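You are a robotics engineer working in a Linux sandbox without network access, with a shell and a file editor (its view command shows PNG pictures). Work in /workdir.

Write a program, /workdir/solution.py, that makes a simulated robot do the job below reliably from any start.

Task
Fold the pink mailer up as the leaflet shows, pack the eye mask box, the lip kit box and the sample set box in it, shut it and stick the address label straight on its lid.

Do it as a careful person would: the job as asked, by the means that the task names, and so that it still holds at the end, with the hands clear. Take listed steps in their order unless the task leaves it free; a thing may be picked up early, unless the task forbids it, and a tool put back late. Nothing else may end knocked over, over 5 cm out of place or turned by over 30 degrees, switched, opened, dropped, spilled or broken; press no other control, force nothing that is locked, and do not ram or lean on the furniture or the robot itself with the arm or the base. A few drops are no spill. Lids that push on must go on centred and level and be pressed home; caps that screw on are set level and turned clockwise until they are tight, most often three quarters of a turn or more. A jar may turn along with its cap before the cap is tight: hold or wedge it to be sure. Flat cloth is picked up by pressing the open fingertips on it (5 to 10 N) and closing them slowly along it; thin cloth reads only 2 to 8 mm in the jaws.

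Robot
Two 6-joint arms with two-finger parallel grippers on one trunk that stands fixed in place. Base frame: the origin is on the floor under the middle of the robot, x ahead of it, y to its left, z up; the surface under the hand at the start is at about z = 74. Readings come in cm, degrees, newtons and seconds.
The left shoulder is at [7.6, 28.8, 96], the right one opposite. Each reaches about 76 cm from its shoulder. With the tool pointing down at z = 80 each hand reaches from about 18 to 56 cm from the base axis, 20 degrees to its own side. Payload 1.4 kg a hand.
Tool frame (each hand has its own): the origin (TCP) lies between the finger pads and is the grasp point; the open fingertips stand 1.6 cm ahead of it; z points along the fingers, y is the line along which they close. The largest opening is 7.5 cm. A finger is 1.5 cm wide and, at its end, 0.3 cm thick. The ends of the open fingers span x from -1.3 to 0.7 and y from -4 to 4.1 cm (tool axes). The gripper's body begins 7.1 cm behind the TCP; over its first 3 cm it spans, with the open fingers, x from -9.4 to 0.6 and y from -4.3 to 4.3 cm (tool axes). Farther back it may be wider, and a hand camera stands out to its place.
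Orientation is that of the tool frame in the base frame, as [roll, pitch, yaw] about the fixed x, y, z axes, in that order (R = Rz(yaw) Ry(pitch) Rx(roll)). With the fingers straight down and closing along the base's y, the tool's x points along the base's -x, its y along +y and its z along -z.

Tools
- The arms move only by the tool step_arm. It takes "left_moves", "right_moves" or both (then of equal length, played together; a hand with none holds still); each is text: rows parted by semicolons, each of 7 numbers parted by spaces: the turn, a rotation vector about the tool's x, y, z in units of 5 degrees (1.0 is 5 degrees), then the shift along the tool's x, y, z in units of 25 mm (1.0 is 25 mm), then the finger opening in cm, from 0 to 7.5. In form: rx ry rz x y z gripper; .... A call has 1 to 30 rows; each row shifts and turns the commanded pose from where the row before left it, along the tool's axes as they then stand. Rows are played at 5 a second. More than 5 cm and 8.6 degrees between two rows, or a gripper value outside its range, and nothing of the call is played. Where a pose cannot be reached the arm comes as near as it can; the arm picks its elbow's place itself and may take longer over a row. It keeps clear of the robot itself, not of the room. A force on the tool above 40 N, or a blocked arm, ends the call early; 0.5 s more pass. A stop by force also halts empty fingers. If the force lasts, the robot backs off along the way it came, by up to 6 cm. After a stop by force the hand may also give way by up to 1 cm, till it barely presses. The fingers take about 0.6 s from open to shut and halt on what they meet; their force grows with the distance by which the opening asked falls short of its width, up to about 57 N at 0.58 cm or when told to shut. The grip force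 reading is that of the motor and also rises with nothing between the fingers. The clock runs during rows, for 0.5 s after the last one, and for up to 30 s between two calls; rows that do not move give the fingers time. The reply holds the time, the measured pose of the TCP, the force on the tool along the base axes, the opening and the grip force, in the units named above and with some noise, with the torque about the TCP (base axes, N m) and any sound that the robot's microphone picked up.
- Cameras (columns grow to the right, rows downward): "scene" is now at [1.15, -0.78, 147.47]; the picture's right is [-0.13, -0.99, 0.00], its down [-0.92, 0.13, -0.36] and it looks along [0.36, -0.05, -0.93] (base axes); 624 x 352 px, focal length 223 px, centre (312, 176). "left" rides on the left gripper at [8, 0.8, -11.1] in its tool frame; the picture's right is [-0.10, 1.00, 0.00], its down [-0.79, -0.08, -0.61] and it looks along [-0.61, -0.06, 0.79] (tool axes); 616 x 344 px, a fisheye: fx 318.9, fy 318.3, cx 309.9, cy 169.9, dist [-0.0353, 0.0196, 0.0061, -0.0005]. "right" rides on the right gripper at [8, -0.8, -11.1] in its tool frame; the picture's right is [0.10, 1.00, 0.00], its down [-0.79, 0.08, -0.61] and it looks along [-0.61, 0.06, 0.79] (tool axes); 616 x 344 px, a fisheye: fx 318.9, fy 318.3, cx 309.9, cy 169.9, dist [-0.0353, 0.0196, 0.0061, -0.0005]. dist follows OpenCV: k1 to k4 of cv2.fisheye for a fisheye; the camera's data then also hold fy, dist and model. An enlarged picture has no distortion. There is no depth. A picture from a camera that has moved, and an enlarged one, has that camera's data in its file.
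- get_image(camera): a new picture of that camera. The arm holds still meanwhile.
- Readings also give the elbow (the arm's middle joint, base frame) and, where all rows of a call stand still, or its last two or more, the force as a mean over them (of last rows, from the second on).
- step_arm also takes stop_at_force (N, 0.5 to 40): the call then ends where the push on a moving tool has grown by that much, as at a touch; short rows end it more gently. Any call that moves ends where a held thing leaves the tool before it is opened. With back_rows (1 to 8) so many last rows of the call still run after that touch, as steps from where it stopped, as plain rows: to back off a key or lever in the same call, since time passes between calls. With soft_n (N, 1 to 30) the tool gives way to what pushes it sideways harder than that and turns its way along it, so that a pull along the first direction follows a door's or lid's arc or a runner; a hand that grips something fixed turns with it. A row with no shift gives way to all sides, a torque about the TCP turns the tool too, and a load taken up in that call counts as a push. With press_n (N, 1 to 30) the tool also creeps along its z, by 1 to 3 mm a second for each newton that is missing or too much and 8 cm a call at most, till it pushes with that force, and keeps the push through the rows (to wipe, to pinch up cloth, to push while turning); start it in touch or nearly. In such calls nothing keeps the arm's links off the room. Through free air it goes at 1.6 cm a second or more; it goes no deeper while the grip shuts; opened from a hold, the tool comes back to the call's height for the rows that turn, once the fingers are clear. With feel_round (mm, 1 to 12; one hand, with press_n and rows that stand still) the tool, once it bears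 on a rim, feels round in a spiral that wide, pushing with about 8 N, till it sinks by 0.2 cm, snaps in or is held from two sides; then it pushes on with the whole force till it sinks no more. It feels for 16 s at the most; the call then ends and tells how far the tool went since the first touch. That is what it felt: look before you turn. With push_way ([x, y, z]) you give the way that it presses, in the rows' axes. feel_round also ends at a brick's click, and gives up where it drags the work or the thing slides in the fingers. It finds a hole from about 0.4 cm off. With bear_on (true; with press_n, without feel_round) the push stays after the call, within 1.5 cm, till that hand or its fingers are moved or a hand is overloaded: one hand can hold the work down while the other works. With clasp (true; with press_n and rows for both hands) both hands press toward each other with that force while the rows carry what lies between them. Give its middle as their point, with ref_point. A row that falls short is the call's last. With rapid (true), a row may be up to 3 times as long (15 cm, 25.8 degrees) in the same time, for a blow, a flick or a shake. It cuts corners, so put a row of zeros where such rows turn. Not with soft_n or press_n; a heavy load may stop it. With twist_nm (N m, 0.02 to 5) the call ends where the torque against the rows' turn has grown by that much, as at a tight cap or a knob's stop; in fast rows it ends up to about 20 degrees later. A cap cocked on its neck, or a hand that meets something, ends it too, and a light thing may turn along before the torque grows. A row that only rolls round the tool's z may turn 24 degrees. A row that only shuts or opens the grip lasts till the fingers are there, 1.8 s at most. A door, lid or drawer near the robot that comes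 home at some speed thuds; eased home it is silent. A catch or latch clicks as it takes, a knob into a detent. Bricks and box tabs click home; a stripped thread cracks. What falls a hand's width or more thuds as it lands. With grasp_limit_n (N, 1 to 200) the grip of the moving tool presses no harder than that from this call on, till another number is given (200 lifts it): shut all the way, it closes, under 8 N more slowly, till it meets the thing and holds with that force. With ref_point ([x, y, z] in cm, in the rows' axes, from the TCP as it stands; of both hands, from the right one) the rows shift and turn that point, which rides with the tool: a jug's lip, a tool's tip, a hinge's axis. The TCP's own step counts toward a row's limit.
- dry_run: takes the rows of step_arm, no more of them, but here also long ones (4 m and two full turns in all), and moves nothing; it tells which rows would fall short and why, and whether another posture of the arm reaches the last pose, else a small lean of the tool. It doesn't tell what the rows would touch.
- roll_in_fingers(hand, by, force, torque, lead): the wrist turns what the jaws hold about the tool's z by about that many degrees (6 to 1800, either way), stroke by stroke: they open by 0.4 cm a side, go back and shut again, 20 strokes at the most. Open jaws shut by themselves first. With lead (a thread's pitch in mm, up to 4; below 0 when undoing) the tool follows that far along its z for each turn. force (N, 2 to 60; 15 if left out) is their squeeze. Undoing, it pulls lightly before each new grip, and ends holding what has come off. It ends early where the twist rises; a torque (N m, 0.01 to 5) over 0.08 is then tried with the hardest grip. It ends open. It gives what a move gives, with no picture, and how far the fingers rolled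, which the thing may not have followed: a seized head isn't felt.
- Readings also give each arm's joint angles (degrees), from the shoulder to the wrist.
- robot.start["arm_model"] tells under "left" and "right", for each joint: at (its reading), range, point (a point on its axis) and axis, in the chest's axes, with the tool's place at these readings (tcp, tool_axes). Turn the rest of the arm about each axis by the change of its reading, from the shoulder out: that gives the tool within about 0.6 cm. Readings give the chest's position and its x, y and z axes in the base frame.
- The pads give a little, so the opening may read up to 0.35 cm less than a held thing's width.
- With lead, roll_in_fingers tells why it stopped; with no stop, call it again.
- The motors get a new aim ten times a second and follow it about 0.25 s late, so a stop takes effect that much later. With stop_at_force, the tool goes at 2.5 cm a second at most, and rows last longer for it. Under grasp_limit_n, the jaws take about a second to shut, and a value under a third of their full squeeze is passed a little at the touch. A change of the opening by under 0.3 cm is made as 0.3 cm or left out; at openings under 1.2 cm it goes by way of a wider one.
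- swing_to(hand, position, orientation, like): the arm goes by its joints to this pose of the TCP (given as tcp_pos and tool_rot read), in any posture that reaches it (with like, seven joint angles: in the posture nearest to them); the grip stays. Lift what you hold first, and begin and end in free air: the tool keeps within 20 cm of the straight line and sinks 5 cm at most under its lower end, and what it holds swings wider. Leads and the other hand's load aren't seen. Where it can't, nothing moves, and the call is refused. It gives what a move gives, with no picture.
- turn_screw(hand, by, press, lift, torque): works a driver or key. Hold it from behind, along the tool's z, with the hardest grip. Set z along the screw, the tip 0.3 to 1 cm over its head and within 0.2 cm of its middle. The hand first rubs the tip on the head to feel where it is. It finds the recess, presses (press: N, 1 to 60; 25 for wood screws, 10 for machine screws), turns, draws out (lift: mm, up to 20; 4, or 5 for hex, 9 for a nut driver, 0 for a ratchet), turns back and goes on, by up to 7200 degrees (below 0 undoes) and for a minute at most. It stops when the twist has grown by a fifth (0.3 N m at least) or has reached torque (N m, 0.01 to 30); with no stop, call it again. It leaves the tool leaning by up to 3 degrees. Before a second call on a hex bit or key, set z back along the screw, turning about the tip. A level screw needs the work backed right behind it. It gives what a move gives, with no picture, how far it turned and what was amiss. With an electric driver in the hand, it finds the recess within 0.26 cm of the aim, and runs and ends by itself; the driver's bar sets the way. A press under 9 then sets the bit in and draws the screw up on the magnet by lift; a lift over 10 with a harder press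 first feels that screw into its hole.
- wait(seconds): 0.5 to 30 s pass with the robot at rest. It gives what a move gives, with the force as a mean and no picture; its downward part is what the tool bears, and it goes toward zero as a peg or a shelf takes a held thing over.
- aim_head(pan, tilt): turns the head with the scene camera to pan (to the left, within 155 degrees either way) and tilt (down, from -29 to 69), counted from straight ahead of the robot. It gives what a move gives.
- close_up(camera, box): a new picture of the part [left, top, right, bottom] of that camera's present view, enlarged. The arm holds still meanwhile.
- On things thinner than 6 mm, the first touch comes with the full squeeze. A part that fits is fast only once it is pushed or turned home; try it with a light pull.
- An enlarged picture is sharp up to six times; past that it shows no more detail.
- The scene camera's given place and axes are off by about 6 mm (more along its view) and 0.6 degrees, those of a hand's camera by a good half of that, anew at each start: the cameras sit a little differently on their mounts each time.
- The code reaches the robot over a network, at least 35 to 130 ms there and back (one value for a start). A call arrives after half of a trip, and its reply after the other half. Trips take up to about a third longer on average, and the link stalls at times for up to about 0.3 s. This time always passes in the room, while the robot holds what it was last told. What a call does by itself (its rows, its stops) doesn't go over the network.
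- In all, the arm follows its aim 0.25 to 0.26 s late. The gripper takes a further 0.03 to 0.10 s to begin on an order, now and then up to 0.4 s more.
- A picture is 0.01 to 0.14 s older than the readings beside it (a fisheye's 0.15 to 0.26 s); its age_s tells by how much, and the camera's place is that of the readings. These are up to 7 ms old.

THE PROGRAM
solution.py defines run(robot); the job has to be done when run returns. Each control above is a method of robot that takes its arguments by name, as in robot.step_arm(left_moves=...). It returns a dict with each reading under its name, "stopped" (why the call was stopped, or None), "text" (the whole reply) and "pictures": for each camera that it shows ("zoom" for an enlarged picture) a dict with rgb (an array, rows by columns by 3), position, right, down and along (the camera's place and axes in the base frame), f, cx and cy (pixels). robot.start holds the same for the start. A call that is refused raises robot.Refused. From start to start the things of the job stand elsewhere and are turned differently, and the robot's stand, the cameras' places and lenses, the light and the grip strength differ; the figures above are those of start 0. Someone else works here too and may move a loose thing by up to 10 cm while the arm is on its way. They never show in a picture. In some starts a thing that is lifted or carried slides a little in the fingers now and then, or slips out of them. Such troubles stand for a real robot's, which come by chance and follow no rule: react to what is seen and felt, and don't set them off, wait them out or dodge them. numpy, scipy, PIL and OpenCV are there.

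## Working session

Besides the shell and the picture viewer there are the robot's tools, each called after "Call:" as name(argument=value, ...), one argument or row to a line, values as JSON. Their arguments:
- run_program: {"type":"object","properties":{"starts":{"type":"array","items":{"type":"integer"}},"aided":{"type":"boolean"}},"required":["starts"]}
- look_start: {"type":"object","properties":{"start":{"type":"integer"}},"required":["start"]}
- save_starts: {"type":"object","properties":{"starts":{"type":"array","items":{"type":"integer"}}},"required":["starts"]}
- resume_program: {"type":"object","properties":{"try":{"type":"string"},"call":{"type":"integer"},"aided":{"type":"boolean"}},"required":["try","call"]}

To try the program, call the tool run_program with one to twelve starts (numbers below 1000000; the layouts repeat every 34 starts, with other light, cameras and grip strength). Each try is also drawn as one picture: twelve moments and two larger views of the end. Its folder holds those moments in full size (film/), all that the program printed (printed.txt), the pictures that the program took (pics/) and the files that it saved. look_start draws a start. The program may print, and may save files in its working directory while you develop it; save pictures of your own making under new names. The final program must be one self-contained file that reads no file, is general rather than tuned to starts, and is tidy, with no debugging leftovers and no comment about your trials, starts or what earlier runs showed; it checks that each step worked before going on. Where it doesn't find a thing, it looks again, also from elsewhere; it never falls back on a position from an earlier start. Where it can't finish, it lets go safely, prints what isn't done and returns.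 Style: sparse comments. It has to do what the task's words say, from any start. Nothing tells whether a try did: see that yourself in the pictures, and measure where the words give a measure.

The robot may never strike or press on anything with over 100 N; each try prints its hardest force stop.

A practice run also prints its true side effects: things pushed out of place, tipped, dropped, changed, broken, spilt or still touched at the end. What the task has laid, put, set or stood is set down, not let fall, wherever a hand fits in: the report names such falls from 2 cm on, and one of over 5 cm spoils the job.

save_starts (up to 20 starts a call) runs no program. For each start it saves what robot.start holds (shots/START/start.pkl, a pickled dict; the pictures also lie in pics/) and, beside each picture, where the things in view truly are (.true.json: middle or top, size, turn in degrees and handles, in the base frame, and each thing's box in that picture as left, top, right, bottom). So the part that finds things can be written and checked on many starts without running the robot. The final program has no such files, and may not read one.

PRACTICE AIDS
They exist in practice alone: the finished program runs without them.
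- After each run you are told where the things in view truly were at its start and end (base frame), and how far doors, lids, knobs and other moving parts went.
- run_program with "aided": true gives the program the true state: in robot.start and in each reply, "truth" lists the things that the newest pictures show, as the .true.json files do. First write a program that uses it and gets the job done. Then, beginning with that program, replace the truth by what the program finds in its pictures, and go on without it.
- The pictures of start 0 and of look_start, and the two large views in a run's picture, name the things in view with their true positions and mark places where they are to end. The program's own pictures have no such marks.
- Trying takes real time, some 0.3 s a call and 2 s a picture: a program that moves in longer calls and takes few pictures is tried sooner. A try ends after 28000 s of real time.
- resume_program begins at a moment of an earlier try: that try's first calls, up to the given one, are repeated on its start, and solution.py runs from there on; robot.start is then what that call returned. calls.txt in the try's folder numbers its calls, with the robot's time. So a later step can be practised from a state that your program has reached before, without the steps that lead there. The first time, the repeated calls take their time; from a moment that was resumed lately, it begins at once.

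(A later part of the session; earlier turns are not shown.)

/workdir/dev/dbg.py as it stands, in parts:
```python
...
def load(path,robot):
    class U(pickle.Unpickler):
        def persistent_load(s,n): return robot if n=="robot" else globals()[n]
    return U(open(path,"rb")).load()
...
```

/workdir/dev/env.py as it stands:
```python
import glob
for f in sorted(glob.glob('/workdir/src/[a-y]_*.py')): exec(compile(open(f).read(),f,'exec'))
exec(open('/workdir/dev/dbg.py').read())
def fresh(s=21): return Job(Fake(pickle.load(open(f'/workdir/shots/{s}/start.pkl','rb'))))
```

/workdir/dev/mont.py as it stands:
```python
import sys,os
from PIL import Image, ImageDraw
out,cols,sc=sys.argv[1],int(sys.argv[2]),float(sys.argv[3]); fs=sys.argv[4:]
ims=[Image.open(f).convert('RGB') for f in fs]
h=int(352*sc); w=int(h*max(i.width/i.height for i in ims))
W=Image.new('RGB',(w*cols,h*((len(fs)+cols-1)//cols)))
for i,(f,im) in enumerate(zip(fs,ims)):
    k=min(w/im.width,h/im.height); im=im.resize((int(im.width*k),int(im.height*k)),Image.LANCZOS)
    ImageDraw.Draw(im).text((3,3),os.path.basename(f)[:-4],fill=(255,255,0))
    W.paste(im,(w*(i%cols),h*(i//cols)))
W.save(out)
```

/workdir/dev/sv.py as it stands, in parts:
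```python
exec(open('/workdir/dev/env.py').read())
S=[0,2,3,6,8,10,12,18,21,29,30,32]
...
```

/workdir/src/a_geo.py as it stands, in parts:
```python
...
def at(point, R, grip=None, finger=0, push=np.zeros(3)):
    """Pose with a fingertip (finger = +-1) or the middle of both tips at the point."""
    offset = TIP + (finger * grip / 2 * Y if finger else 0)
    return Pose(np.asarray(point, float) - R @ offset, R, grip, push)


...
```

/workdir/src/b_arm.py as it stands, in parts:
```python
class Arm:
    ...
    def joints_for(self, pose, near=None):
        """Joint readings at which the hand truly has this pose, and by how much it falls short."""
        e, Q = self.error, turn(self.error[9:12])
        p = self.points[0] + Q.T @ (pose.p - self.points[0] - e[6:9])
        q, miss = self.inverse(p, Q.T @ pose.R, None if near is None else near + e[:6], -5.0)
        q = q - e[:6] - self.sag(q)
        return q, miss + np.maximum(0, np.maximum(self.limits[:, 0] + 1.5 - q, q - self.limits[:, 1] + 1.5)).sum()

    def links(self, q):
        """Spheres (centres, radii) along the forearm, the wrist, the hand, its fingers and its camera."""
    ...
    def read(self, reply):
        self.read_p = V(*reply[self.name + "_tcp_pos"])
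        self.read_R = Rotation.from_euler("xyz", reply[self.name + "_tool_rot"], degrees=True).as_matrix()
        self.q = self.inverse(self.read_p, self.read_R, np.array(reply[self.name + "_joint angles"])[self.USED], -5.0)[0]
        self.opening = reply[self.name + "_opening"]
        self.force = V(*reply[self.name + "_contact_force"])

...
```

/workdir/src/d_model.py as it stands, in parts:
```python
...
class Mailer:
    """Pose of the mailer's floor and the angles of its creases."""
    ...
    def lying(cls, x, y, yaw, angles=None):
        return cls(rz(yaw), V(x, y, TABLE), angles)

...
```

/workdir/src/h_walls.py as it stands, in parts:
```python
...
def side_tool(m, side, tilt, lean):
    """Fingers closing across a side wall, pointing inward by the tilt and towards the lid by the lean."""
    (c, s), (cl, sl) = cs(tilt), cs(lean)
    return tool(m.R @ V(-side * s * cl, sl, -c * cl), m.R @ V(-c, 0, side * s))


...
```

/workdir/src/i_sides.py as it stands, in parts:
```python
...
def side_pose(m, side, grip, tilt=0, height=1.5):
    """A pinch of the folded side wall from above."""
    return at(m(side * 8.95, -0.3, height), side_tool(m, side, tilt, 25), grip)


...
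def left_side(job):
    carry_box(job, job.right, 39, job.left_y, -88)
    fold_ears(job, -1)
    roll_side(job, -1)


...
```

Call:
run_program(
  starts=[4,7],
  aided=true,
)

```text
start 4: the program ran to its end; ended at 443 s after 227 calls; force stops 1, the hardest at 40 N; side effects: none; picture: runs/085_start4/film.png
truly, at the start (base frame, cm): pink mailer middle [36.6, -5.0, 74.1], turned -91.0 degrees; eye mask box middle [46.0, -43.1, 74.8], turned -52.0 degrees; pink mailer inside top [37.0, -5.0, 74.3], turned -91.0 degrees; lip kit box middle [29.1, -38.5, 74.8], turned -45.0 degrees; sample set box middle [51.3, -26.4, 74.8], turned 76.0 degrees; address label middle [39.3, 32.5, 81.5], turned -111.0 degrees; pink mailer right inner wall middle [36.3, -24.4, 74.1], turned to 0.0 degrees (shut 90.0, open 0.0); label feeder middle [42.6, 31.2, 77.7], turned -111.0 degrees; pink mailer right wall top middle [36.4, -21.0, 74.1], turned to 0.0 degrees (shut 90.0, open 0.0); pink mailer right front ear middle [27.5, -16.5, 74.1], turned to -0.0 degrees (shut 90.0, open 0.0); pink mailer right outer wall middle [36.4, -17.5, 74.1], turned to -0.0 degrees (shut 90.0, open 0.0); pink mailer right back ear middle [45.4, -16.8, 74.1], turned to 0.0 degrees (shut 90.0, open 0.0); pink mailer front wall middle [27.6, -4.9, 74.1], turned to 0.0 degrees (shut 90.0, open 0.0); pink mailer left inner wall middle [37.0, 14.4, 74.1], turned to 0.0 degrees (shut 90.0, open 0.0); mailer leaflet middle [63.4, 36.2, 87.3], turned -90.0 degrees; pink mailer left wall top middle [36.9, 11.0, 74.1], turned to 0.0 degrees (shut 90.0, open 0.0)
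truly, at the end (base frame, cm): pink mailer middle [39.1, 4.8, 74.1], turned -91.0 degrees; eye mask box middle [39.4, 4.3, 75.1], turned 88.0 degrees; pink mailer inside top [39.5, 4.8, 74.3], turned -91.0 degrees; lip kit box middle [39.6, 4.9, 76.7], turned 89.0 degrees; sample set box middle [39.3, 4.1, 78.4], turned 89.0 degrees; address label middle [39.3, 32.5, 81.5], turned -111.0 degrees; label feeder middle [42.6, 31.2, 77.7], turned -111.0 degrees; pink mailer left lid wing middle [45.5, 15.2, 86.3], turned to -1.3 degrees (shut 90.0, open 0.0); pink mailer left wall top middle [39.4, 13.8, 80.5], turned to 82.4 degrees (shut 90.0, open 0.0); pink mailer left front ear middle [36.1, 13.9, 77.2], turned to 89.5 degrees (shut 90.0, open 0.0); pink mailer left outer wall middle [39.4, 14.2, 77.3], turned to 89.6 degrees (shut 90.0, open 0.0); pink mailer left inner wall middle [39.4, 13.4, 77.4], turned to 96.9 degrees (shut 90.0, open 0.0); pink mailer left back ear middle [42.6, 13.7, 77.2], turned to 89.5 degrees (shut 90.0, open 0.0); mailer leaflet middle [63.4, 36.2, 87.3], turned -90.0 degrees; pink mailer right lid wing middle [45.4, -5.8, 86.3], turned to -11.6 degrees (shut 90.0, open 0.0); pink mailer tuck flap middle [45.4, 4.7, 94.7], turned to -0.8 degrees (shut 90.0, open 0.0)
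truly, parts that move: pink mailer right inner wall turns from 90 (shut) to 0 (open) degrees: 0 at the start, 0 to 104 on the way, 98.2 at the end; pink mailer right wall top turns from 90 (shut) to 0 (open) degrees: 0 at the start, 0 to 99.2 on the way, 81 at the end; pink mailer right front ear turns from 90 (shut) to 0 (open) degrees: -0 at the start, -0 to 172 on the way, 89.6 at the end; pink mailer right outer wall turns from 90 (shut) to 0 (open) degrees: -0 at the start, -4.4 to 90.4 on the way, 89.6 at the end; pink mailer right back ear turns from 90 (shut) to 0 (open) degrees: 0 at the start, -0.2 to 150.7 on the way, 89.5 at the end; pink mailer front wall turns from 90 (shut) to 0 (open) degrees: 0 at the start, 0 to 89.3 on the way, 89.3 at the end; pink mailer left inner wall turns from 90 (shut) to 0 (open) degrees: 0 at the start, 0 to 107.9 on the way, 96.9 at the end; pink mailer left wall top turns from 90 (shut) to 0 (open) degrees: 0 at the start, 0 to 99.1 on the way, 82.4 at the end
=98 innerR=8.4 outerL=90.3 outerR=16.2 topL=82.4 topR=9.3
   PEEK 171 pressed M=([39.3,4.8,74.1],-91.0,0) back~=91 earBL=89.8 earBR=89.8 earFL=89.8 earFR=90.1 front~=87 innerL=98.1 innerR=12.3 outerL=90.3 outerR=86.7 topL=82.3 topR=94.6
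   PEEK 177 low M=([39.3,4.8,74.1],-91.0,0) back~=91 earBL=89.8 earBR=89.5 earFL=89.8 earFR=89.6 front~=87 innerL=98.1 innerR=73.5 outerL=90.3 outerR=89 topL=82.4 topR=90.4
   PEEK 179 tilt M=([39.3,4.8,74.1],-91.0,0) back~=91 earBL=89.8 earBR=89.9 earFL=89.9 earFR=90 front~=87 innerL=98.1 innerR=104 outerL=90.3 outerR=90.4 topL=82.4 topR=76.2
   NOTE 180 heard: click, click
   PEEK 181 open M=([39.3,4.8,74.1],-91.0,0) back~=91 earBL=89.8 earBR=89.5 earFL=89.8 earFR=89.7 front~=89 innerL=98.1 innerR=98.2 outerL=90.3 outerR=89.6 topL=82.4 topR=81.0
   LOOK 185 (38.5,4.3,-91) moved [0.3 0.8] 1 share 0.46/89 err [-0.81 -0.54] -0 z0.0 tilt0 front=88 back=65 lid=0 wingL=0/-1 wingR=-10/-12 tuck=0/-0 outerL=90/90 outerR=89 | back~=91 front~=89
SAVED right_side call 185 t None
STEP pack
   LOOK 187 (38.5,4.3,-91) moved [-0.  0.] -0 share 0.48/90 err [-0.82 -0.53] -0 z0.0 tilt0 lid=0 wingL=0/-1 wingR=-10/-12 tuck=0/-0 | back~=91 front~=89
   find eye mask box 1.0
   carton [ 39.51 -44.14  74.8 ] 0 [ 40.04 -44.46  74.8 ] 1 0.88
   held 5.12 5.2 9.2
   held 5.12 5.2 9.8
   set down [-0.59  0.08  0.  ] 1 0.79
   LOOK 200 (38.3,4.3,-91) moved [-0.2  0. ] -0 share 0.47/88 err [-0.79 -0.49] -0 z0.0 tilt0 lid=0 wingL=0/-1 wingR=-10/-12 tuck=0/-0 | back~=89 front~=90
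   find lip kit box 0.98
   carton [ 27.68 -43.59  74.85] 0 [ 28.05 -43.92  74.85] 0 0.9
   NOTE 204 right hand out of reach, approached as far as the arm can: row 5 (row 5: the arm would meet the robot's body; short by 1.3 cm and 0.0 degrees)
   held 4.09 4.2 11.4
   held 4.09 4.2 11.6
   set down [-0.08  0.21  0.  ] -1 0.88
   LOOK 214 (38.3,4.3,-92) moved [-0. -0.] -0 share 0.49/92 err [-0.8 -0.5] -1 z0.0 tilt0 lid=0 wingL=0/-1 wingR=-10/-12 tuck=0/-0 | back~=89 front~=90
   find sample set box 1.0
   carton [ 50.61 -43.77  74.85] 1 [ 51.07 -43.81  74.85] 0 1.0
   held 4.52 4.6 11.2
   held 4.52 4.6 11.7
   set down [-0.4  -0.42  0.  ] 2 0.94
SAVED pack call 225 t 438.3
STEP fold_wings
FAILED fold_wings Failed('the right hand cannot reach [ 52. -13.  92.]') call 226 ['go:418', 'move:388', 'plan:286', 'travel:314']
SAVED failed call 226 t 443.0
   SEE 227 failed M=([39.1,4.8,74.1],-91.0,0) back~=89 earBL=89.5 earFL=89.5 front~=91 innerL=96.9 outerL=89.6 topL=82.4 wingR=-11.6

start 7: the program ran to its end; ended at 346 s after 193 calls; force stops 0; side effects: parcel left side is still touched; parcel left inner is still touched; picture: runs/085_start7/film.png
truly, at the start (base frame, cm): pink mailer middle [31.3, 10.9, 74.1], turned -86.0 degrees; eye mask box middle [51.9, -9.0, 74.8], turned -11.0 degrees; pink mailer inside top [31.7, 10.9, 74.3], turned -86.0 degrees; lip kit box middle [30.5, -30.5, 74.8], turned -5.0 degrees; sample set box middle [45.9, -24.3, 74.8], turned -78.0 degrees; address label middle [39.5, 49.3, 81.5], turned -55.0 degrees; pink mailer left back ear middle [39.4, 23.1, 74.1], turned to 0.0 degrees (shut 90.0, open 0.0); pink mailer left outer wall middle [30.4, 23.3, 74.1], turned to -0.0 degrees (shut 90.0, open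 0.0); pink mailer back wall middle [40.3, 11.5, 74.1], turned to -0.0 degrees (shut 90.0, open 0.0); pink mailer left wall top middle [30.2, 26.8, 74.1], turned to 0.0 degrees (shut 90.0, open 0.0); pink mailer left inner wall middle [29.9, 30.2, 74.1], turned to 0.0 degrees (shut 90.0, open 0.0); pink mailer left front ear middle [21.6, 21.8, 74.1], turned to -0.0 degrees (shut 90.0, open 0.0); pink mailer left lid wing middle [48.5, 22.6, 74.1], turned to 0.0 degrees (shut 90.0, open 0.0); pink mailer front wall middle [22.3, 10.2, 74.1], turned to 0.0 degrees (shut 90.0, open 0.0); pink mailer lid middle [49.2, 12.1, 74.1], turned to -0.0 degrees (shut 90.0, open 0.0); pink mailer right back ear middle [41.0, -0.1, 74.1], turned to 0.0 degrees (shut 90.0, open 0.0)
truly, at the end (base frame, cm): pink mailer middle [41.6, -1.3, 74.3], turned -87.0 degrees; eye mask box middle [50.7, -32.5, 74.8], turned 0.0 degrees; pink mailer inside top [42.0, -1.2, 74.5], turned -87.0 degrees; lip kit box middle [28.3, -31.8, 74.8], turned 0.0 degrees; sample set box middle [39.2, -32.7, 74.8], turned 3.0 degrees; address label middle [39.5, 49.3, 81.5], turned -55.0 degrees; pink mailer right front ear middle [38.9, -10.8, 77.1], turned to 83.3 degrees (shut 90.0, open 0.0); pink mailer left front ear middle [37.9, 7.5, 77.4], turned to 89.9 degrees (shut 90.0, open 0.0); pink mailer left outer wall middle [41.1, 8.0, 77.6], turned to 90.4 degrees (shut 90.0, open 0.0); pink mailer left inner wall middle [41.1, 7.3, 77.7], turned to 92.0 degrees (shut 90.0, open 0.0); pink mailer right outer wall middle [42.4, -13.7, 74.2], turned to 1.0 degrees (shut 90.0, open 0.0); pink mailer left wall top middle [41.1, 7.5, 80.8], turned to 88.5 degrees (shut 90.0, open 0.0); pink mailer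 right back ear middle [45.7, -10.8, 77.3], turned to 74.3 degrees (shut 90.0, open 0.0); pink mailer right wall top middle [42.6, -17.2, 74.2], turned to 0.9 degrees (shut 90.0, open 0.0); pink mailer right inner wall middle [42.8, -20.6, 74.3], turned to 0.7 degrees (shut 90.0, open 0.0); pink mailer front wall middle [35.8, -1.7, 77.4], turned to 90.6 degrees (shut 90.0, open 0.0)
truly, parts that move: pink mailer left back ear turns from 90 (shut) to 0 (open) degrees: 0 at the start, -1.1 to 172 on the way, 90 at the end; pink mailer left outer wall turns from 90 (shut) to 0 (open) degrees: -0 at the start, -0 to 90.5 on the way, 90.4 at the end; pink mailer back wall turns from 90 (shut) to 0 (open) degrees: -0 at the start, -1.1 to 137.1 on the way, 87.7 at the end; pink mailer left wall top turns from 90 (shut) to 0 (open) degrees: 0 at the start, 0 to 88.8 on the way, 88.5 at the end; pink mailer left inner wall turns from 90 (shut) to 0 (open) degrees: 0 at the start, 0 to 100.3 on the way, 92 at the end; pink mailer left front ear turns from 90 (shut) to 0 (open) degrees: -0 at the start, -0 to 164.7 on the way, 89.9 at the end; pink mailer left lid wing turns from 90 (shut) to 0 (open) degrees: 0 at the start, -1.3 to 0.2 on the way, -1.3 at the end; pink mailer front wall turns from 90 (shut) to 0 (open) degrees: 0 at the start, 0 to 90.6 on the way, 90.6 at the end
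arFL=90 earFR=92.2 front=88.8 innerL=98.7 outerL=90.4 topL=81.7
SAVED left_side call 158 t None
STEP right_side
   NOTE 159 left hand out of reach, approached as far as the arm can: row 1 (row 1: the arm would meet the other arm; short by 1.3 cm and 0.0 degrees)
   left wall 3.04
   LOOK 162 (38.8,-4.7,-89) moved [ 0.4 -0.5] -2 share 0.77/139 err [-0.67 -0.03] -1 z0.0 tilt0 front=89/89 back=87/88 lid=0/-1 | innerL=99.1 topL=80.1
   LOOK 164 (40.8,-2.3,-89) moved [ 1.8 -5.3] 3 share 0.54/92 err [-0.4  -0.74] -1 z0.6 tilt3 front=89/89 back=87/88 lid=0/-1 | innerL=99.1
   SEE 168 under M=([41.0,0.0,75.0],-88.0,5) back=87.7 earBL=90 earFL=90 front=88.8 innerL=98.4 outerL=90.4 outerR=5.3 topL=82.0
   PEEK 170 pressed M=([41.0,0.0,75.0],-88.0,5) back~=81 earBL=90 earBR=74.2 earFL=90 earFR=91.8 front~=99 innerL=98.4 outerL=90.4 outerR=5.1 topL=82.1
   PEEK 176 low M=([41.0,-0.1,75.0],-88.0,5) back~=81 earBL=90 earBR=74.2 earFL=90 earFR=77.6 front~=84 innerL=98.4 outerL=90.4 outerR=5.1 topL=82.1
   PEEK 178 tilt M=([41.0,-0.5,74.5],-87.0,2) back~=85 earBL=90 earBR=84.3 earFL=90 earFR=84.9 front=88.8 innerL=95.9 outerL=90.5 outerR=2.4 topL=84.5
   PEEK 180 open M=([41.1,-0.6,74.5],-87.0,2) back~=85 earBL=90 earBR=74.3 earFL=90 earFR=79.5 front~=87 innerL=95.9 outerL=90.4 outerR=2.1 topL=84.5
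   PEEK 182 tilt M=([41.2,-1.4,74.2],-87.0,1) back~=87 earBL=90 earBR=87.1 earFL=89.9 earFR=86.8 front=89.4 innerL=93.9 outerL=90.4 topL=86.6
   PEEK 184 open M=([41.3,-1.4,74.3],-88.0,1) back~=87 earBL=90 earBR=74.3 earFL=89.9 earFR=83.4 front~=91 innerL=94.1 outerL=90.4 topL=86.4
   PEEK 186 tilt M=([41.4,-1.4,74.2],-87.0,0) back~=89 earBL=90 earBR=86.8 earFL=89.9 earFR=86.7 front=90.1 innerL=92.6 outerL=90.4 topL=87.9
   PEEK 188 open M=([41.4,-1.4,74.3],-87.0,1) back~=86 earBL=90 earBR=74.3 earFL=89.9 earFR=83.1 front~=91 innerL=92.9 outerL=90.4 topL=87.6
   PEEK 190 tilt M=([41.6,-1.3,74.2],-87.0,0) back~=88 earBL=90 earBR=74.3 earFL=89.9 earFR=86.4 front=90.6 innerL=91.7 outerL=90.4 topL=88.8
   NOTE 191 the right forearm leant on something, up to 4 N
   PEEK 192 open M=([41.6,-1.3,74.3],-87.0,1) back~=87 earBL=90 earBR=74.3 earFL=89.9 earFR=83.3 front~=93 innerL=92 outerL=90.4 topL=88.5
FAILED right_side Failed('a side wall did not click home') call 192 ['drive:2120', 'right_side:1737', 'roll_side:1720']
SAVED failed call 192 t None
   SEE 193 failed M=([41.6,-1.3,74.3],-87.0,1) back~=87 earBL=90 earBR=74.3 earFL=89.9 earFR=83.3 front~=90 innerL=92 outerL=90.4 topL=88.5
```

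```bash
cd /workdir; cat > dev/log.sh <<'E'
#!/bin/bash
# usage: log.sh run_start [from-regex] [to-regex]  (no PEEK/SEE unless P=1)
f=/workdir/runs/$1/printed.txt; awk -v a="${2:-.}" -v b="${3:-^ZZZ}" '$0~a{p=1} p&&$0~b{print;exit} p' $f | { [ -n "$P" ] && cat || grep -v "^   PEEK\|^   SEE\|^SAVED"; } | cut -c1-${W:-210}
E
chmod +x dev/log.sh; dev/log.sh 085_start4 . "STEP pack"; echo; dev/log.sh 085_start7 . "STEP right_side"
```

```text
STEP survey
   find address label 0.93
   find eye mask box 1.0
   find lip kit box 0.99
   find sample set box 1.0
   find mailer 0.95
   LOOK 9 (35.7,-6.2,-91) moved [0.2 0.3] -1 share 0.74/201 err [-0.9  -1.15] 0 z0.0 tilt0  | 
   LOOK 27 (35.7,-6.2,-91) moved [ 0. -0.] -0 share 0.78/211 err [-0.9  -1.18] 0 z0.0 tilt0  | 
   calibrated 0.78 8 [ 0.94 -0.8   0.48  0.16 -0.66 -4.52] [ 1.24 -0.54  0.11  1.84  3.7  -2.38]
STEP choose_places
   places [ 0. -3.] -16
STEP clear_cartons
   carton [ 45.46 -44.33  74.8 ] 128 [ 45.37 -43.94  74.8 ] 128 0.8
   held 5.12 5.2 9.9
   held 5.12 5.2 10.0
   set down [ 0.18 -0.13  0.  ] 2 0.83
   carton [ 28.51 -39.82  74.85] 135 [ 28.41 -39.47  74.85] 135 0.97
   held 4.12 4.2 12.6
   held 4.12 4.2 12.2
   set down [-0.06  0.02  0.  ] 0 0.96
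   carton [ 50.49 -27.43  74.85] 77 [ 50.42 -26.48  74.85] 76 1.0
   held 4.52 4.6 8.6
   held 4.52 4.6 8.3
   set down [0.38 0.12 0.  ] 1 0.99
STEP fetch_blank
   LOOK 56 (35.7,-5.5,-91) moved [-0. -0.] 0 share 0.78/212 err [-0.91 -0.53] -0 z0.0 tilt0  | 
   LOOK 60 (35.7,-5.5,-91) moved [ 0. -0.] 0 share 0.72/270 err [-0.88 -0.55] -0 z0.0 tilt0 earBR=1/0 | 
   scooped 0 0.2
   LOOK 71 (35.9,-1.8,-113) moved [-0.1  0.2] -0 share 0.75/189 err [-0.91 -0.52] -0 z0.1 tilt0  | 
STEP crease_back_wall
   creased 0.2
STEP raise_front_wall
   LOOK 79 (40.0,-1.9,-99) moved [0.4 0.2] 3 share 0.65/157 err [-0.94 -0.53] -1 z3.1 tilt29 back=68/67 lid=0/-1 front=-1/1 wingR=-1/-12 | 
   front 0.3
   LOOK 88 (42.0,-2.9,-99) moved [ 3.  -0.9] -3 share 0.75/122 err [-0.65 -0.51] -0 z0.3 tilt2 front=81/60 back=74/75 lid=-0/-1 earBR=18 wingR=-10 | 
   front again 0.26
STEP right_ears
   LOOK 101 (42.6,-3.2,-99) moved [ 0.6 -0.3] -0 share 0.79/136 err [-0.88 -0.51] -0 z0.0 tilt0 front=90/89 back=72/72 lid=0/-1 wingR=-10 earBR=90/90 earFR=88/96 | 
STEP clamp_walls
   LOOK 106 (42.6,-3.2,-99) moved [ 0. -0.] 0 share 0.71/101 err [-0.87 -0.51] -0 z0.0 tilt0 front=90/89 back=78 earBR=90/90 earFR=88/96 | back~=80
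   both ears 0.26
   LOOK 110 (42.6,-3.1,-99) moved [0.  0.1] 0 share 0.76/126 err [-0.85 -0.44] -0 z0.0 tilt0 back=81/82 lid=0 | 
   LOOK 112 (42.7,-3.2,-99) moved [ 0. -0.] 0 share 0.61/96 err [-0.94 -0.49] -0 z0.0 tilt0 back=78/92 lid=0 | 
   LOOK 114 (42.6,-3.2,-99) moved [-0.  0.] -0 share 0.61/95 err [-0.96 -0.48] -0 z0.0 tilt0 back=78/92 lid=0 | 
   LOOK 116 (42.6,-3.2,-99) moved [ 0. -0.] -0 share 0.57/92 err [-0.95 -0.49] -0 z0.0 tilt0 back=78/92 lid=0 | 
   LOOK 118 (42.7,-3.2,-99) moved [0. 0.] 0 share 0.64/102 err [-0.94 -0.48] -0 z0.0 tilt0 back=75/92 lid=0 | 
   LOOK 120 (42.7,-3.2,-99) moved [0. 0.] -0 share 0.57/93 err [-0.94 -0.47] -0 z0.0 tilt0 back=75/92 lid=0 | 
   LOOK 122 (42.7,-3.2,-99) moved [0. 0.] 0 share 0.59/96 err [-0.93 -0.46] -0 z0.0 tilt0 back=75/92 lid=0 | 
   LOOK 124 (42.7,-3.2,-99) moved [-0.  0.] 0 share 0.63/98 err [-0.93 -0.46] -0 z0.0 tilt0 back=75/92 lid=0 | 
   clamped 0.26
   LOOK 128 (43.1,-2.9,-98) moved [0.4 0.3] 1 share 0.49/100 err [-0.92 -0.48] 0 z0.0 tilt0 front=89/89 back=75/92 lid=0/-1 | 
STEP left_side
   LOOK 130 (38.7,-15.8,-89) moved [-0.3  0.2] -1 share 0.48/96 err [-0.86 -0.49] -1 z0.0 tilt0 front=89/88 back=73/92 lid=-0/-1 | 
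   LOOK 142 (39.0,-16.0,-88) moved [ 0.3 -0.2] 1 share 0.66/106 err [-0.9  -0.46] 0 z0.0 tilt0 front=89/88 back=64/92 lid=-0/-1 wingR=-10/-12 earBL=90 earFL=88/92 | 
   NOTE 145 stopped in row 4 (right hand): the force on the tool passed its limit at 40 N (the readings are from after the stop); the commanded pose is now the measured one
   NOTE 157 heard: click, click
STEP right_side
   left wall 0.86
   LOOK 163 (39.2,-16.4,-89) moved [ 0.2 -0.5] -1 share 0.55/75 err [-0.81 -0.63] -0 z0.2 tilt0 front=89/88 back=65/91 lid=0/-1 | 
   LOOK 165 (38.2,3.4,-92) moved [-0.8  0.4] 0 share 0.59/102 err [-0.67 -0.56] -1 z0.2 tilt1 front=88/88 back=65/91 lid=0/-1 | 
   NOTE 180 heard: click, click
   LOOK 185 (38.5,4.3,-91) moved [0.3 0.8] 1 share 0.46/89 err [-0.81 -0.54] -0 z0.0 tilt0 front=88 back=65 lid=0 wingL=0/-1 wingR=-10/-12 tuck=0/-0 outerL=90/90 outerR=89 | back~=91 front~=89
STEP pack

STEP survey
   find address label 0.98
   find eye mask box 1.0
   find lip kit box 0.95
   find sample set box 1.0
   find mailer 0.97
   LOOK 9 (31.3,11.0,-86) moved [ 0.3 -0. ] 1 share 0.67/182 err [0.   0.08] -0 z0.0 tilt0  | 
   LOOK 27 (31.2,11.0,-86) moved [-0.1 -0. ] 0 share 0.67/183 err [-0.1   0.07] -0 z0.0 tilt0  | 
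   calibrated 0.72 8 [ 0.88 -0.74  0.2   0.73  1.21  0.37] [ 0.63 -0.54  0.05  1.32  1.32 -1.54]
STEP choose_places
   places [0. 0.] -4
STEP clear_cartons
   carton [ 30.41 -30.46  74.85] 175 [ 30.08 -30.7   74.85] 175 0.96
   held 4.16 4.2 7.9
   held 4.16 4.2 7.2
   set down [ 0.06 -0.04  0.  ] 0 0.94
   carton [ 46.02 -24.45  74.85] 102 [ 45.49 -24.83  74.85] 102 1.0
   held 4.52 4.6 10.5
   held 4.52 4.6 10.6
   set down [ 0.32 -0.19  0.  ] -1 1.0
   carton [51.96 -9.02 74.8 ] 169 [51.28 -9.15 74.8 ] 169 0.82
   held 5.12 5.2 13.1
   held 5.12 5.2 11.9
   set down [ 0.96 -0.28  0.  ] 2 0.88
STEP fetch_blank
   LOOK 56 (30.6,10.7,-86) moved [-0. -0.] -0 share 0.75/205 err [-0.73 -0.15] -0 z0.0 tilt0  | 
   LOOK 60 (30.6,10.7,-86) moved [ 0.1 -0. ] 0 share 0.69/236 err [-0.68 -0.15] -0 z0.0 tilt0 earBR=1/0 | 
   scooped 0 0.2
   LOOK 71 (35.7,1.3,-113) moved [-0.3  0.3] 0 share 0.75/188 err [-0.7   0.04] -1 z0.1 tilt0  | 
STEP crease_back_wall
   creased 0.2
STEP raise_front_wall
   LOOK 79 (40.1,0.8,-98) moved [ 0.6 -0.1] 4 share 0.61/144 err [-0.75  0.02] -0 z3.2 tilt29 back=67/67 lid=0/-1 front=-1/1 wingR=-2/-11 | 
   front 0.3
   LOOK 88 (41.7,-0.1,-99) moved [ 2.7 -1.1] -3 share 0.58/91 err [-0.57 -0.1 ] -0 z0.3 tilt3 front=80/60 back=72/75 lid=0/-1 earBR=18 wingR=-8 | 
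   front again 0.26
STEP right_ears
   LOOK 101 (42.6,-0.3,-99) moved [ 0.9 -0.2] 0 share 0.71/119 err [-0.71 -0.1 ] -0 z0.0 tilt0 front=90/89 back=60/59 lid=0 wingR=-7 earBR=90/74 earFR=88/96 | 
STEP clamp_walls
   LOOK 106 (42.6,-0.3,-99) moved [-0. -0.] -0 share 0.68/98 err [-0.63 -0.11] -0 z0.0 tilt0 front=90/89 back=72/73 earBR=90/74 earFR=88/96 | wingR=-10.9
   both ears 0.26
   LOOK 110 (42.6,-0.3,-99) moved [-0. -0.] 0 share 0.61/99 err [-0.74 -0.11] -0 z0.0 tilt0 back=72/73 lid=0 | wingR=-10.9
   LOOK 112 (42.6,-0.3,-99) moved [0. 0.] 0 share 0.68/109 err [-0.73 -0.1 ] -0 z0.0 tilt0 back=78/79 lid=0 | wingR=-10.9
   LOOK 114 (42.6,-0.3,-99) moved [0. 0.] 0 share 0.62/105 err [-0.7  -0.06] 0 z0.0 tilt0 back=83/83 lid=0 | wingR=-10.9
   LOOK 116 (42.6,-0.3,-99) moved [-0.  0.] 0 share 0.70/118 err [-0.71 -0.06] 0 z0.1 tilt0 back=83/84 lid=0 | wingR=-10.9
   LOOK 118 (42.6,-0.3,-99) moved [0. 0.] 0 share 0.71/115 err [-0.71 -0.06] 0 z0.1 tilt0 back=83/84 lid=0 | wingR=-10.9
   LOOK 120 (42.6,-0.3,-99) moved [-0. -0.] 0 share 0.74/116 err [-0.71 -0.07] 0 z0.1 tilt0 back=83/84 lid=0 | wingR=-10.9
   LOOK 122 (42.6,-0.3,-99) moved [ 0. -0.] 0 share 0.67/112 err [-0.7  -0.07] 0 z0.0 tilt0 back=83/84 lid=0 | wingR=-10.9
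   LOOK 124 (42.6,-0.3,-99) moved [-0.  0.] -0 share 0.67/113 err [-0.7  -0.06] 0 z0.1 tilt0 back=83/84 lid=0 | wingR=-10.9
   clamped 0.23
   LOOK 128 (42.6,-0.2,-99) moved [0. 0.] 0 share 0.72/156 err [-0.67 -0.12] 0 z0.0 tilt0 front=89/89 back=84/84 lid=0/-1 | wingR=-10.9
STEP left_side
   LOOK 130 (38.5,-4.2,-88) moved [-0.5 -0.2] -0 share 0.82/174 err [-0.71 -0.03] -0 z0.0 tilt0 front=89/89 back=83/83 lid=-0/-1 | wingR=-10.9
   LOOK 142 (38.5,-4.3,-87) moved [-0. -0.] 1 share 0.71/132 err [-0.63 -0.06] -1 z0.0 tilt0 front=89/89 back=83/84 lid=-0/-1 wingR=-10/-11 earBL=90/95 earFL=88 | 
   NOTE 155 heard: click, click
   NOTE 157 left hand out of reach, approached as far as the arm can: row 2 (row 2: the arm would meet the other arm; short by 1.0 cm and 2.0 degrees)
STEP right_side
```

View /workdir/runs/085_start4/film.png

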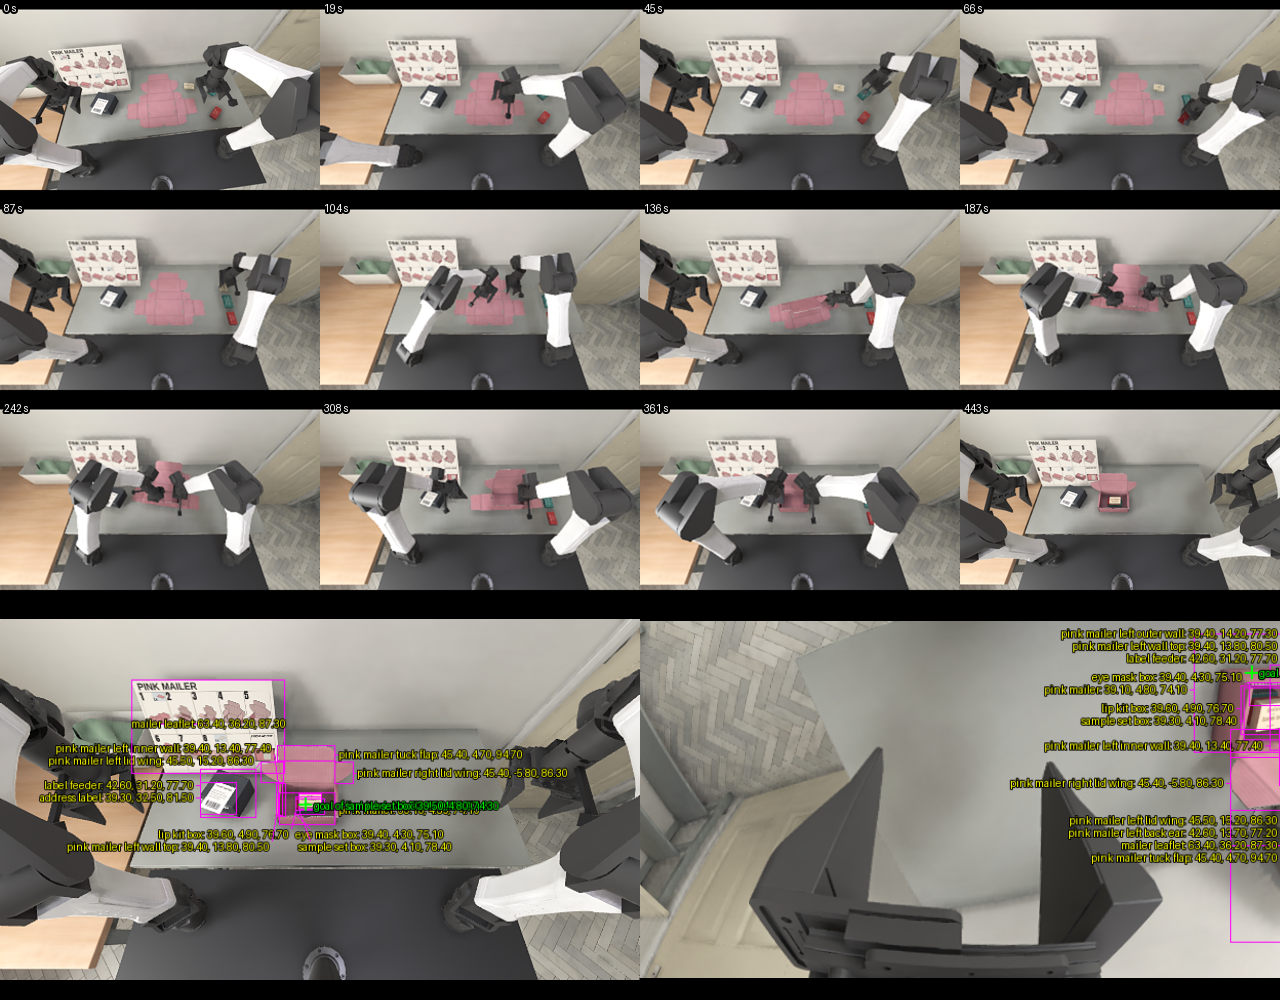

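```bash
cd /workdir && python dev/mont.py m1.png 2 1 runs/085_start4/fit112.jpg runs/085_start4/fit185.jpg runs/085_start7/fit101.jpg runs/085_start7/fit088.jpg; ls runs/085_start4/pics | head -20 | tr '\n' ' '; sed -n 1,12p runs/085_start4/calls.txt | cut -c1-200
```

```text
000_left.json 000_left.png 000_right.json 000_right.png 000_scene.json 000_scene.png 003_scene.json 003_scene.png 004_zoom.json 004_zoom.png 005_zoom.json 005_zoom.png 006_zoom.json 006_zoom.png 007_zoom.json 007_zoom.png 008_zoom.json 008_zoom.png 009_zoom.json 009_zoom.png 1 3.6 s step_arm
2 4.8 s aim_head
3 4.9 s get_image
4 5.3 s close_up
5 5.6 s close_up
6 5.7 s close_up
7 5.9 s close_up
8 6.1 s close_up
9 6.6 s close_up
10 6.7 s get_image
11 6.9 s close_up
12 12.4 s step_arm
```

View /workdir/m1.png

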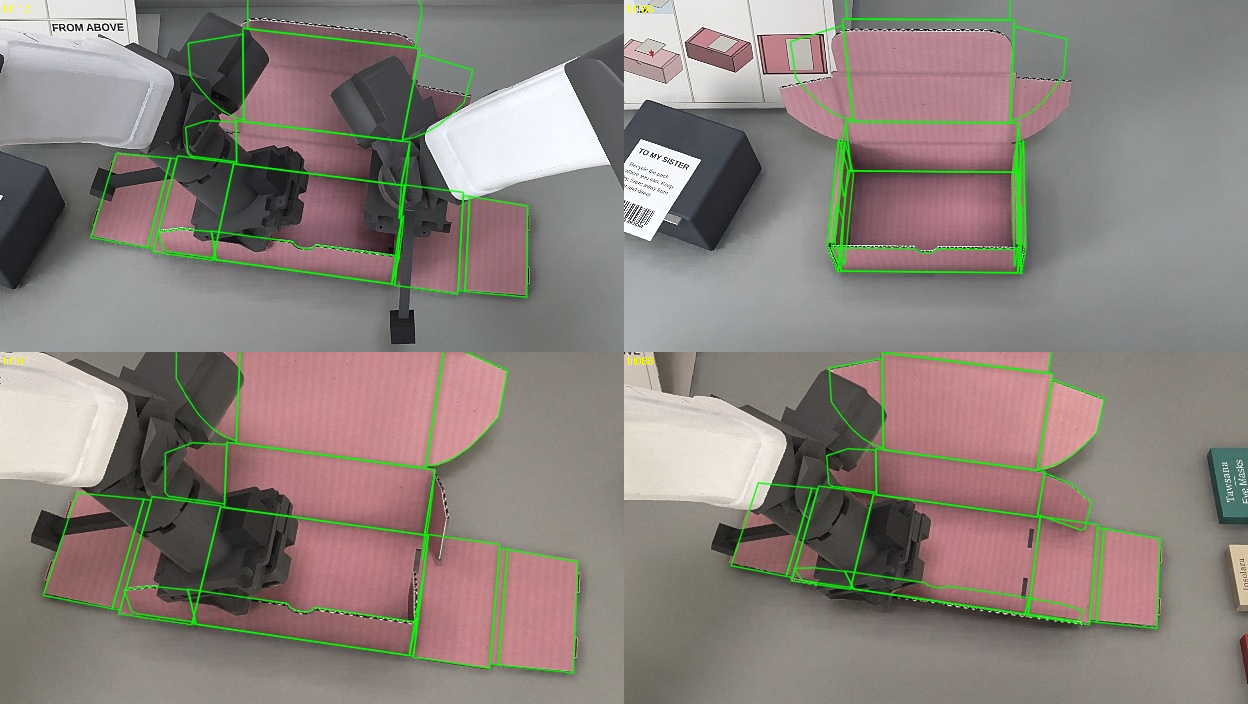

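```bash
cd /workdir && cat > dev/t.py <<'E'
exec(open('/workdir/dev/env.py').read())
job=load('/workdir/runs/085_start7/left_side.pkl',None)[0]; L,R=job.left,job.right
def which(q,p):
    (a,r),(b,s)=L.links(q),R.links(p); d=np.linalg.norm(a[:,None]-b,axis=2)-r[:,None]-s; i,j=np.unravel_index(d.argmin(),d.shape); return round(d.min(),1),int(i),int(j)
print(which(L.q,R.q),L.q,R.q)
for y,yaw in ((-4,-88),(-10,-88),(-16,-88),(-4,-80),(-4,-96)):
    m=Mailer.lying(39,y,yaw,job.m.angles); out=[]
    for lean,tilt in ((31,0),(40,0),(31,6),(48,0)):
        p=R.joints_for(at(m(8.9,1,1),side_tool(m,1,tilt,lean)))[0]
        out.append([which(L.joints_for(side_pose(m,-1,0,t))[0],p) for t in (0,-11)])
    print(y,yaw,str(out).replace("np.float64",""))
print("right roll")
for y,yaw in ((3,-92),(8,-92),(3,-100)):
    m=Mailer.lying(39,y,yaw,job.m.angles); out=[]
    for lean,tilt in ((25,0),(40,0),(25,8),(48,0)):
        p=L.joints_for(at(m(-8.95,-.3,2.5),side_tool(m,-1,tilt,lean)))[0]
        out.append([which(p,R.joints_for(side_pose(m,1,0,t))[0]) for t in (0,-11)])
    print(y,yaw,str(out).replace("np.float64",""))
E
python dev/t.py; P=1 dev/log.sh 085_start7 "STEP left_side" "STEP right_side" | cut -c1-190;  P=1 dev/log.sh 085_start4 "STEP left_side" "STEP right_side" | cut -c1-190
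```

```text
(np.float64(1.3), 13, 13) [ 44.65  38.95  99.77  27.38 112.66  44.67] [ 29.21  28.13 128.66  -4.32 103.51  26.85]
-4 -88 [[((4.9), 13, 13), ((1.1), 13, 13)], [((5.4), 13, 13), ((1.7), 13, 13)], [((7.0), 13, 13), ((3.2), 13, 13)], [((6.4), 13, 13), ((2.9), 13, 13)]]
-10 -88 [[((5.2), 13, 13), ((1.4), 13, 13)], [((5.6), 13, 13), ((1.9), 13, 13)], [((7.3), 13, 13), ((3.5), 13, 13)], [((6.5), 13, 13), ((3.1), 13, 13)]]
-16 -88 [[((5.7), 13, 13), ((2.0), 13, 13)], [((6.0), 13, 13), ((2.4), 13, 13)], [((7.8), 13, 13), ((4.1), 13, 13)], [((6.9), 13, 13), ((3.4), 13, 13)]]
-4 -80 [[((4.9), 13, 13), ((1.2), 13, 13)], [((5.3), 13, 13), ((1.6), 13, 13)], [((7.0), 13, 13), ((3.3), 13, 13)], [((6.2), 13, 13), ((2.7), 13, 13)]]
-4 -96 [[((5.0), 13, 13), ((1.1), 13, 13)], [((5.5), 13, 13), ((1.9), 13, 13)], [((7.0), 13, 13), ((3.2), 13, 13)], [((6.6), 13, 13), ((3.2), 13, 13)]]
right roll
3 -92 [[((5.0), 13, 13), ((1.3), 13, 13)], [((5.5), 13, 13), ((2.0), 13, 13)], [((7.8), 13, 13), ((4.1), 13, 13)], [((6.6), 13, 13), ((3.3), 13, 13)]]
8 -92 [[((5.2), 13, 13), ((1.6), 13, 13)], [((5.6), 13, 13), ((2.2), 13, 13)], [((8.0), 13, 13), ((4.4), 13, 13)], [((6.6), 13, 13), ((3.3), 13, 13)]]
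3 -100 [[((5.1), 13, 13), ((1.6), 13, 13)], [((5.5), 13, 13), ((2.0), 13, 13)], [((7.9), 13, 13), ((4.3), 13, 13)], [((6.5), 13, 13), ((3.1), 13, 13)]]
STEP left_side
   LOOK 130 (38.5,-4.2,-88) moved [-0.5 -0.2] -0 share 0.82/174 err [-0.71 -0.03] -0 z0.0 tilt0 front=89/89 back=83/83 lid=-0/-1 | wingR=-10.9
   SEE 133 ear M=([39.6,-4.2,74.1],-89.0,0) back=83.4 earBL=172 earBR=90.5 earFR=90.1 front=88.8
   SEE 138 ear M=([39.1,-4.2,74.1],-86.0,0) back~=83 earBL=95 earBR=90.4 earFL=164.7 earFR=90.6 front=88.8
   LOOK 142 (38.5,-4.3,-87) moved [-0. -0.] 1 share 0.71/132 err [-0.63 -0.06] -1 z0.0 tilt0 front=89/89 back=83/84 lid=-0/-1 wingR=-10/-11 earBL=90/95 earFL=88 | 
   SEE 146 under M=([39.3,-5.6,74.1],-88.0,0) back=83.4 earBR=92 earFR=92.2 front=88.6 innerL=9.1 outerL=12.2 topL=9.9
   PEEK 148 pressed M=([39.3,-5.6,74.1],-88.0,0) back~=83 earBL=95 earBR=92.1 earFL=91.4 earFR=92.2 front=88.6 innerL=7.7 outerL=90.4 topL=63.2
   PEEK 154 low M=([39.3,-5.4,74.1],-88.0,0) back~=84 earBL=89.4 earBR=92 earFL=89.5 earFR=92.2 front=88.7 innerL=85.4 outerL=89 topL=82.2
   NOTE 155 heard: click, click
   PEEK 156 tilt M=([39.4,-5.4,74.2],-88.0,0) back~=85 earBL=90 earBR=92 earFL=90 earFR=92.3 front=88.8 innerL=98.7 outerL=90.4 topL=81.7
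   NOTE 157 left hand out of reach, approached as far as the arm can: row 2 (row 2: the arm would meet the other arm; short by 1.0 cm and 2.0 degrees)
   PEEK 158 open M=([39.4,-5.4,74.1],-88.0,0) back~=85 earBL=90.1 earBR=92 earFL=90 earFR=92.2 front=88.8 innerL=98.7 outerL=90.4 topL=81.7
SAVED left_side call 158 t None
STEP right_side
STEP left_side
   LOOK 130 (38.7,-15.8,-89) moved [-0.3  0.2] -1 share 0.48/96 err [-0.86 -0.49] -1 z0.0 tilt0 front=89/88 back=73/92 lid=-0/-1 | 
   SEE 133 ear M=([40.2,-15.5,74.2],-90.0,0) back=91.8 earBL=142.9 earBR=90.6 earFR=90.3 front~=89
   SEE 138 ear M=([39.9,-15.5,74.2],-88.0,0) back~=93 earBL=85 earBR=90.4 earFL=166.6 earFR=90.6 front=88.5
   LOOK 142 (39.0,-16.0,-88) moved [ 0.3 -0.2] 1 share 0.66/106 err [-0.9  -0.46] 0 z0.0 tilt0 front=89/88 back=64/92 lid=-0/-1 wingR=-10/-12 earBL=90 earFL=88/92 | 
   NOTE 145 stopped in row 4 (right hand): the force on the tool passed its limit at 40 N (the readings are from after the stop); the commanded pose is now the measured one
   SEE 146 under M=([40.0,-16.8,74.2],-89.0,0) back=91.5 earBR=91.8 earFR=92.1 front=88 innerL=6.8 outerL=11.4 topL=7.3
   PEEK 148 pressed M=([40.0,-16.8,74.2],-89.0,0) back~=92 earBL=89.7 earBR=91.8 earFL=92.1 earFR=92.1 front~=89 innerL=9.9 outerL=90.2 topL=57.0
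   PEEK 154 low M=([40.1,-16.8,74.2],-89.0,0) back~=92 earBL=89.5 earBR=91.6 earFL=89.5 earFR=91.9 front=87.8 innerL=69.5 outerL=89.1 topL=93.3
   PEEK 156 tilt M=([40.1,-16.9,74.1],-89.0,0) back~=91 earBL=90 earBR=92 earFL=90 earFR=92.4 front~=87 innerL=107.9 outerL=90.4 topL=72.2
   NOTE 157 heard: click, click
   PEEK 158 open M=([40.1,-16.7,74.1],-89.0,0) back~=91 earBL=89.5 earBR=91.3 earFL=89.5 earFR=91.7 front=87.7 innerL=99.1 outerL=89.7 topL=80.9
SAVED left_side call 158 t None
STEP right_side
```

```bash
cd /workdir && sed -n '155,161p' runs/085_start7/calls.txt; sed -n '202,207p' runs/085_start4/calls.txt; grep -h "out of reach" runs/*/printed.txt | cut -c1-330 | sort | uniq | head -14
```

```text
155 303.0 s step_arm
156 303.1 s get_image
157 304.5 s step_arm
158 304.6 s get_image
159 305.9 s step_arm
160 307.8 s step_arm
161 310.6 s step_arm
202 394.8 s step_arm
203 394.9 s get_image
204 396.6 s step_arm
205 400.0 s step_arm
206 406.7 s step_arm
207 407.9 s step_arm
   NOTE 10 right hand out of reach, approached as far as the arm can: row 10 (row 10: the arm would meet the robot's body; short by 2.6 cm and 6.0 degrees)
   NOTE 10 right hand out of reach, approached as far as the arm can: row 11 (row 11: the arm would meet the robot's body; short by 2.1 cm and 5.0 degrees)
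   NOTE 10 right hand out of reach, approached as far as the arm can: row 8 (row 8: the arm would meet the robot's body; short by 0.7 cm and 1.0 degrees)
   NOTE 12 right hand out of reach, approached as far as the arm can: row 1 (row 1: the arm would meet the robot's body; short by 1.4 cm and 8.0 degrees)
   NOTE 157 left hand out of reach, approached as far as the arm can: row 2 (row 2: the arm would meet the other arm; short by 1.0 cm and 2.0 degrees)
   NOTE 159 left hand out of reach, approached as far as the arm can: row 1 (row 1: the arm would meet the other arm; short by 1.3 cm and 0.0 degrees)
   NOTE 174 right hand out of reach, approached as far as the arm can: row 2 (row 2: the arm would meet the robot's body; short by 1.4 cm and 3.0 degrees)
   NOTE 175 right hand out of reach, approached as far as the arm can: row 1 (row 1: the arm would meet the robot's body; short by 0.3 cm and 1.0 degrees)
   NOTE 18 left hand out of reach, approached as far as the arm can: row 8 (row 8: the arm would meet the robot's body; short by 0.8 cm and 2.0 degrees)
   NOTE 204 right hand out of reach, approached as far as the arm can: row 5 (row 5: the arm would meet the robot's body; short by 1.3 cm and 0.0 degrees)
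   NOTE 220 left hand out of reach, approached as far as the arm can: row 5 (row 5: the arm would meet the robot's body; short by 0.6 cm and 1.0 degrees)
   NOTE 226 right hand out of reach, approached as far as the arm can: row 6 (row 6: the arm would meet the robot's body; short by 0.8 cm and 2.0 degrees)
   NOTE 228 right hand out of reach, approached as far as the arm can: row 1 (row 1: the arm would meet the robot's body; short by 1.9 cm and 6.0 degrees)
   NOTE 24 left hand out of reach, approached as far as the arm can: row 6 (row 6: the arm would meet the other arm; short by 0.4 cm and 1.0 degrees)
```

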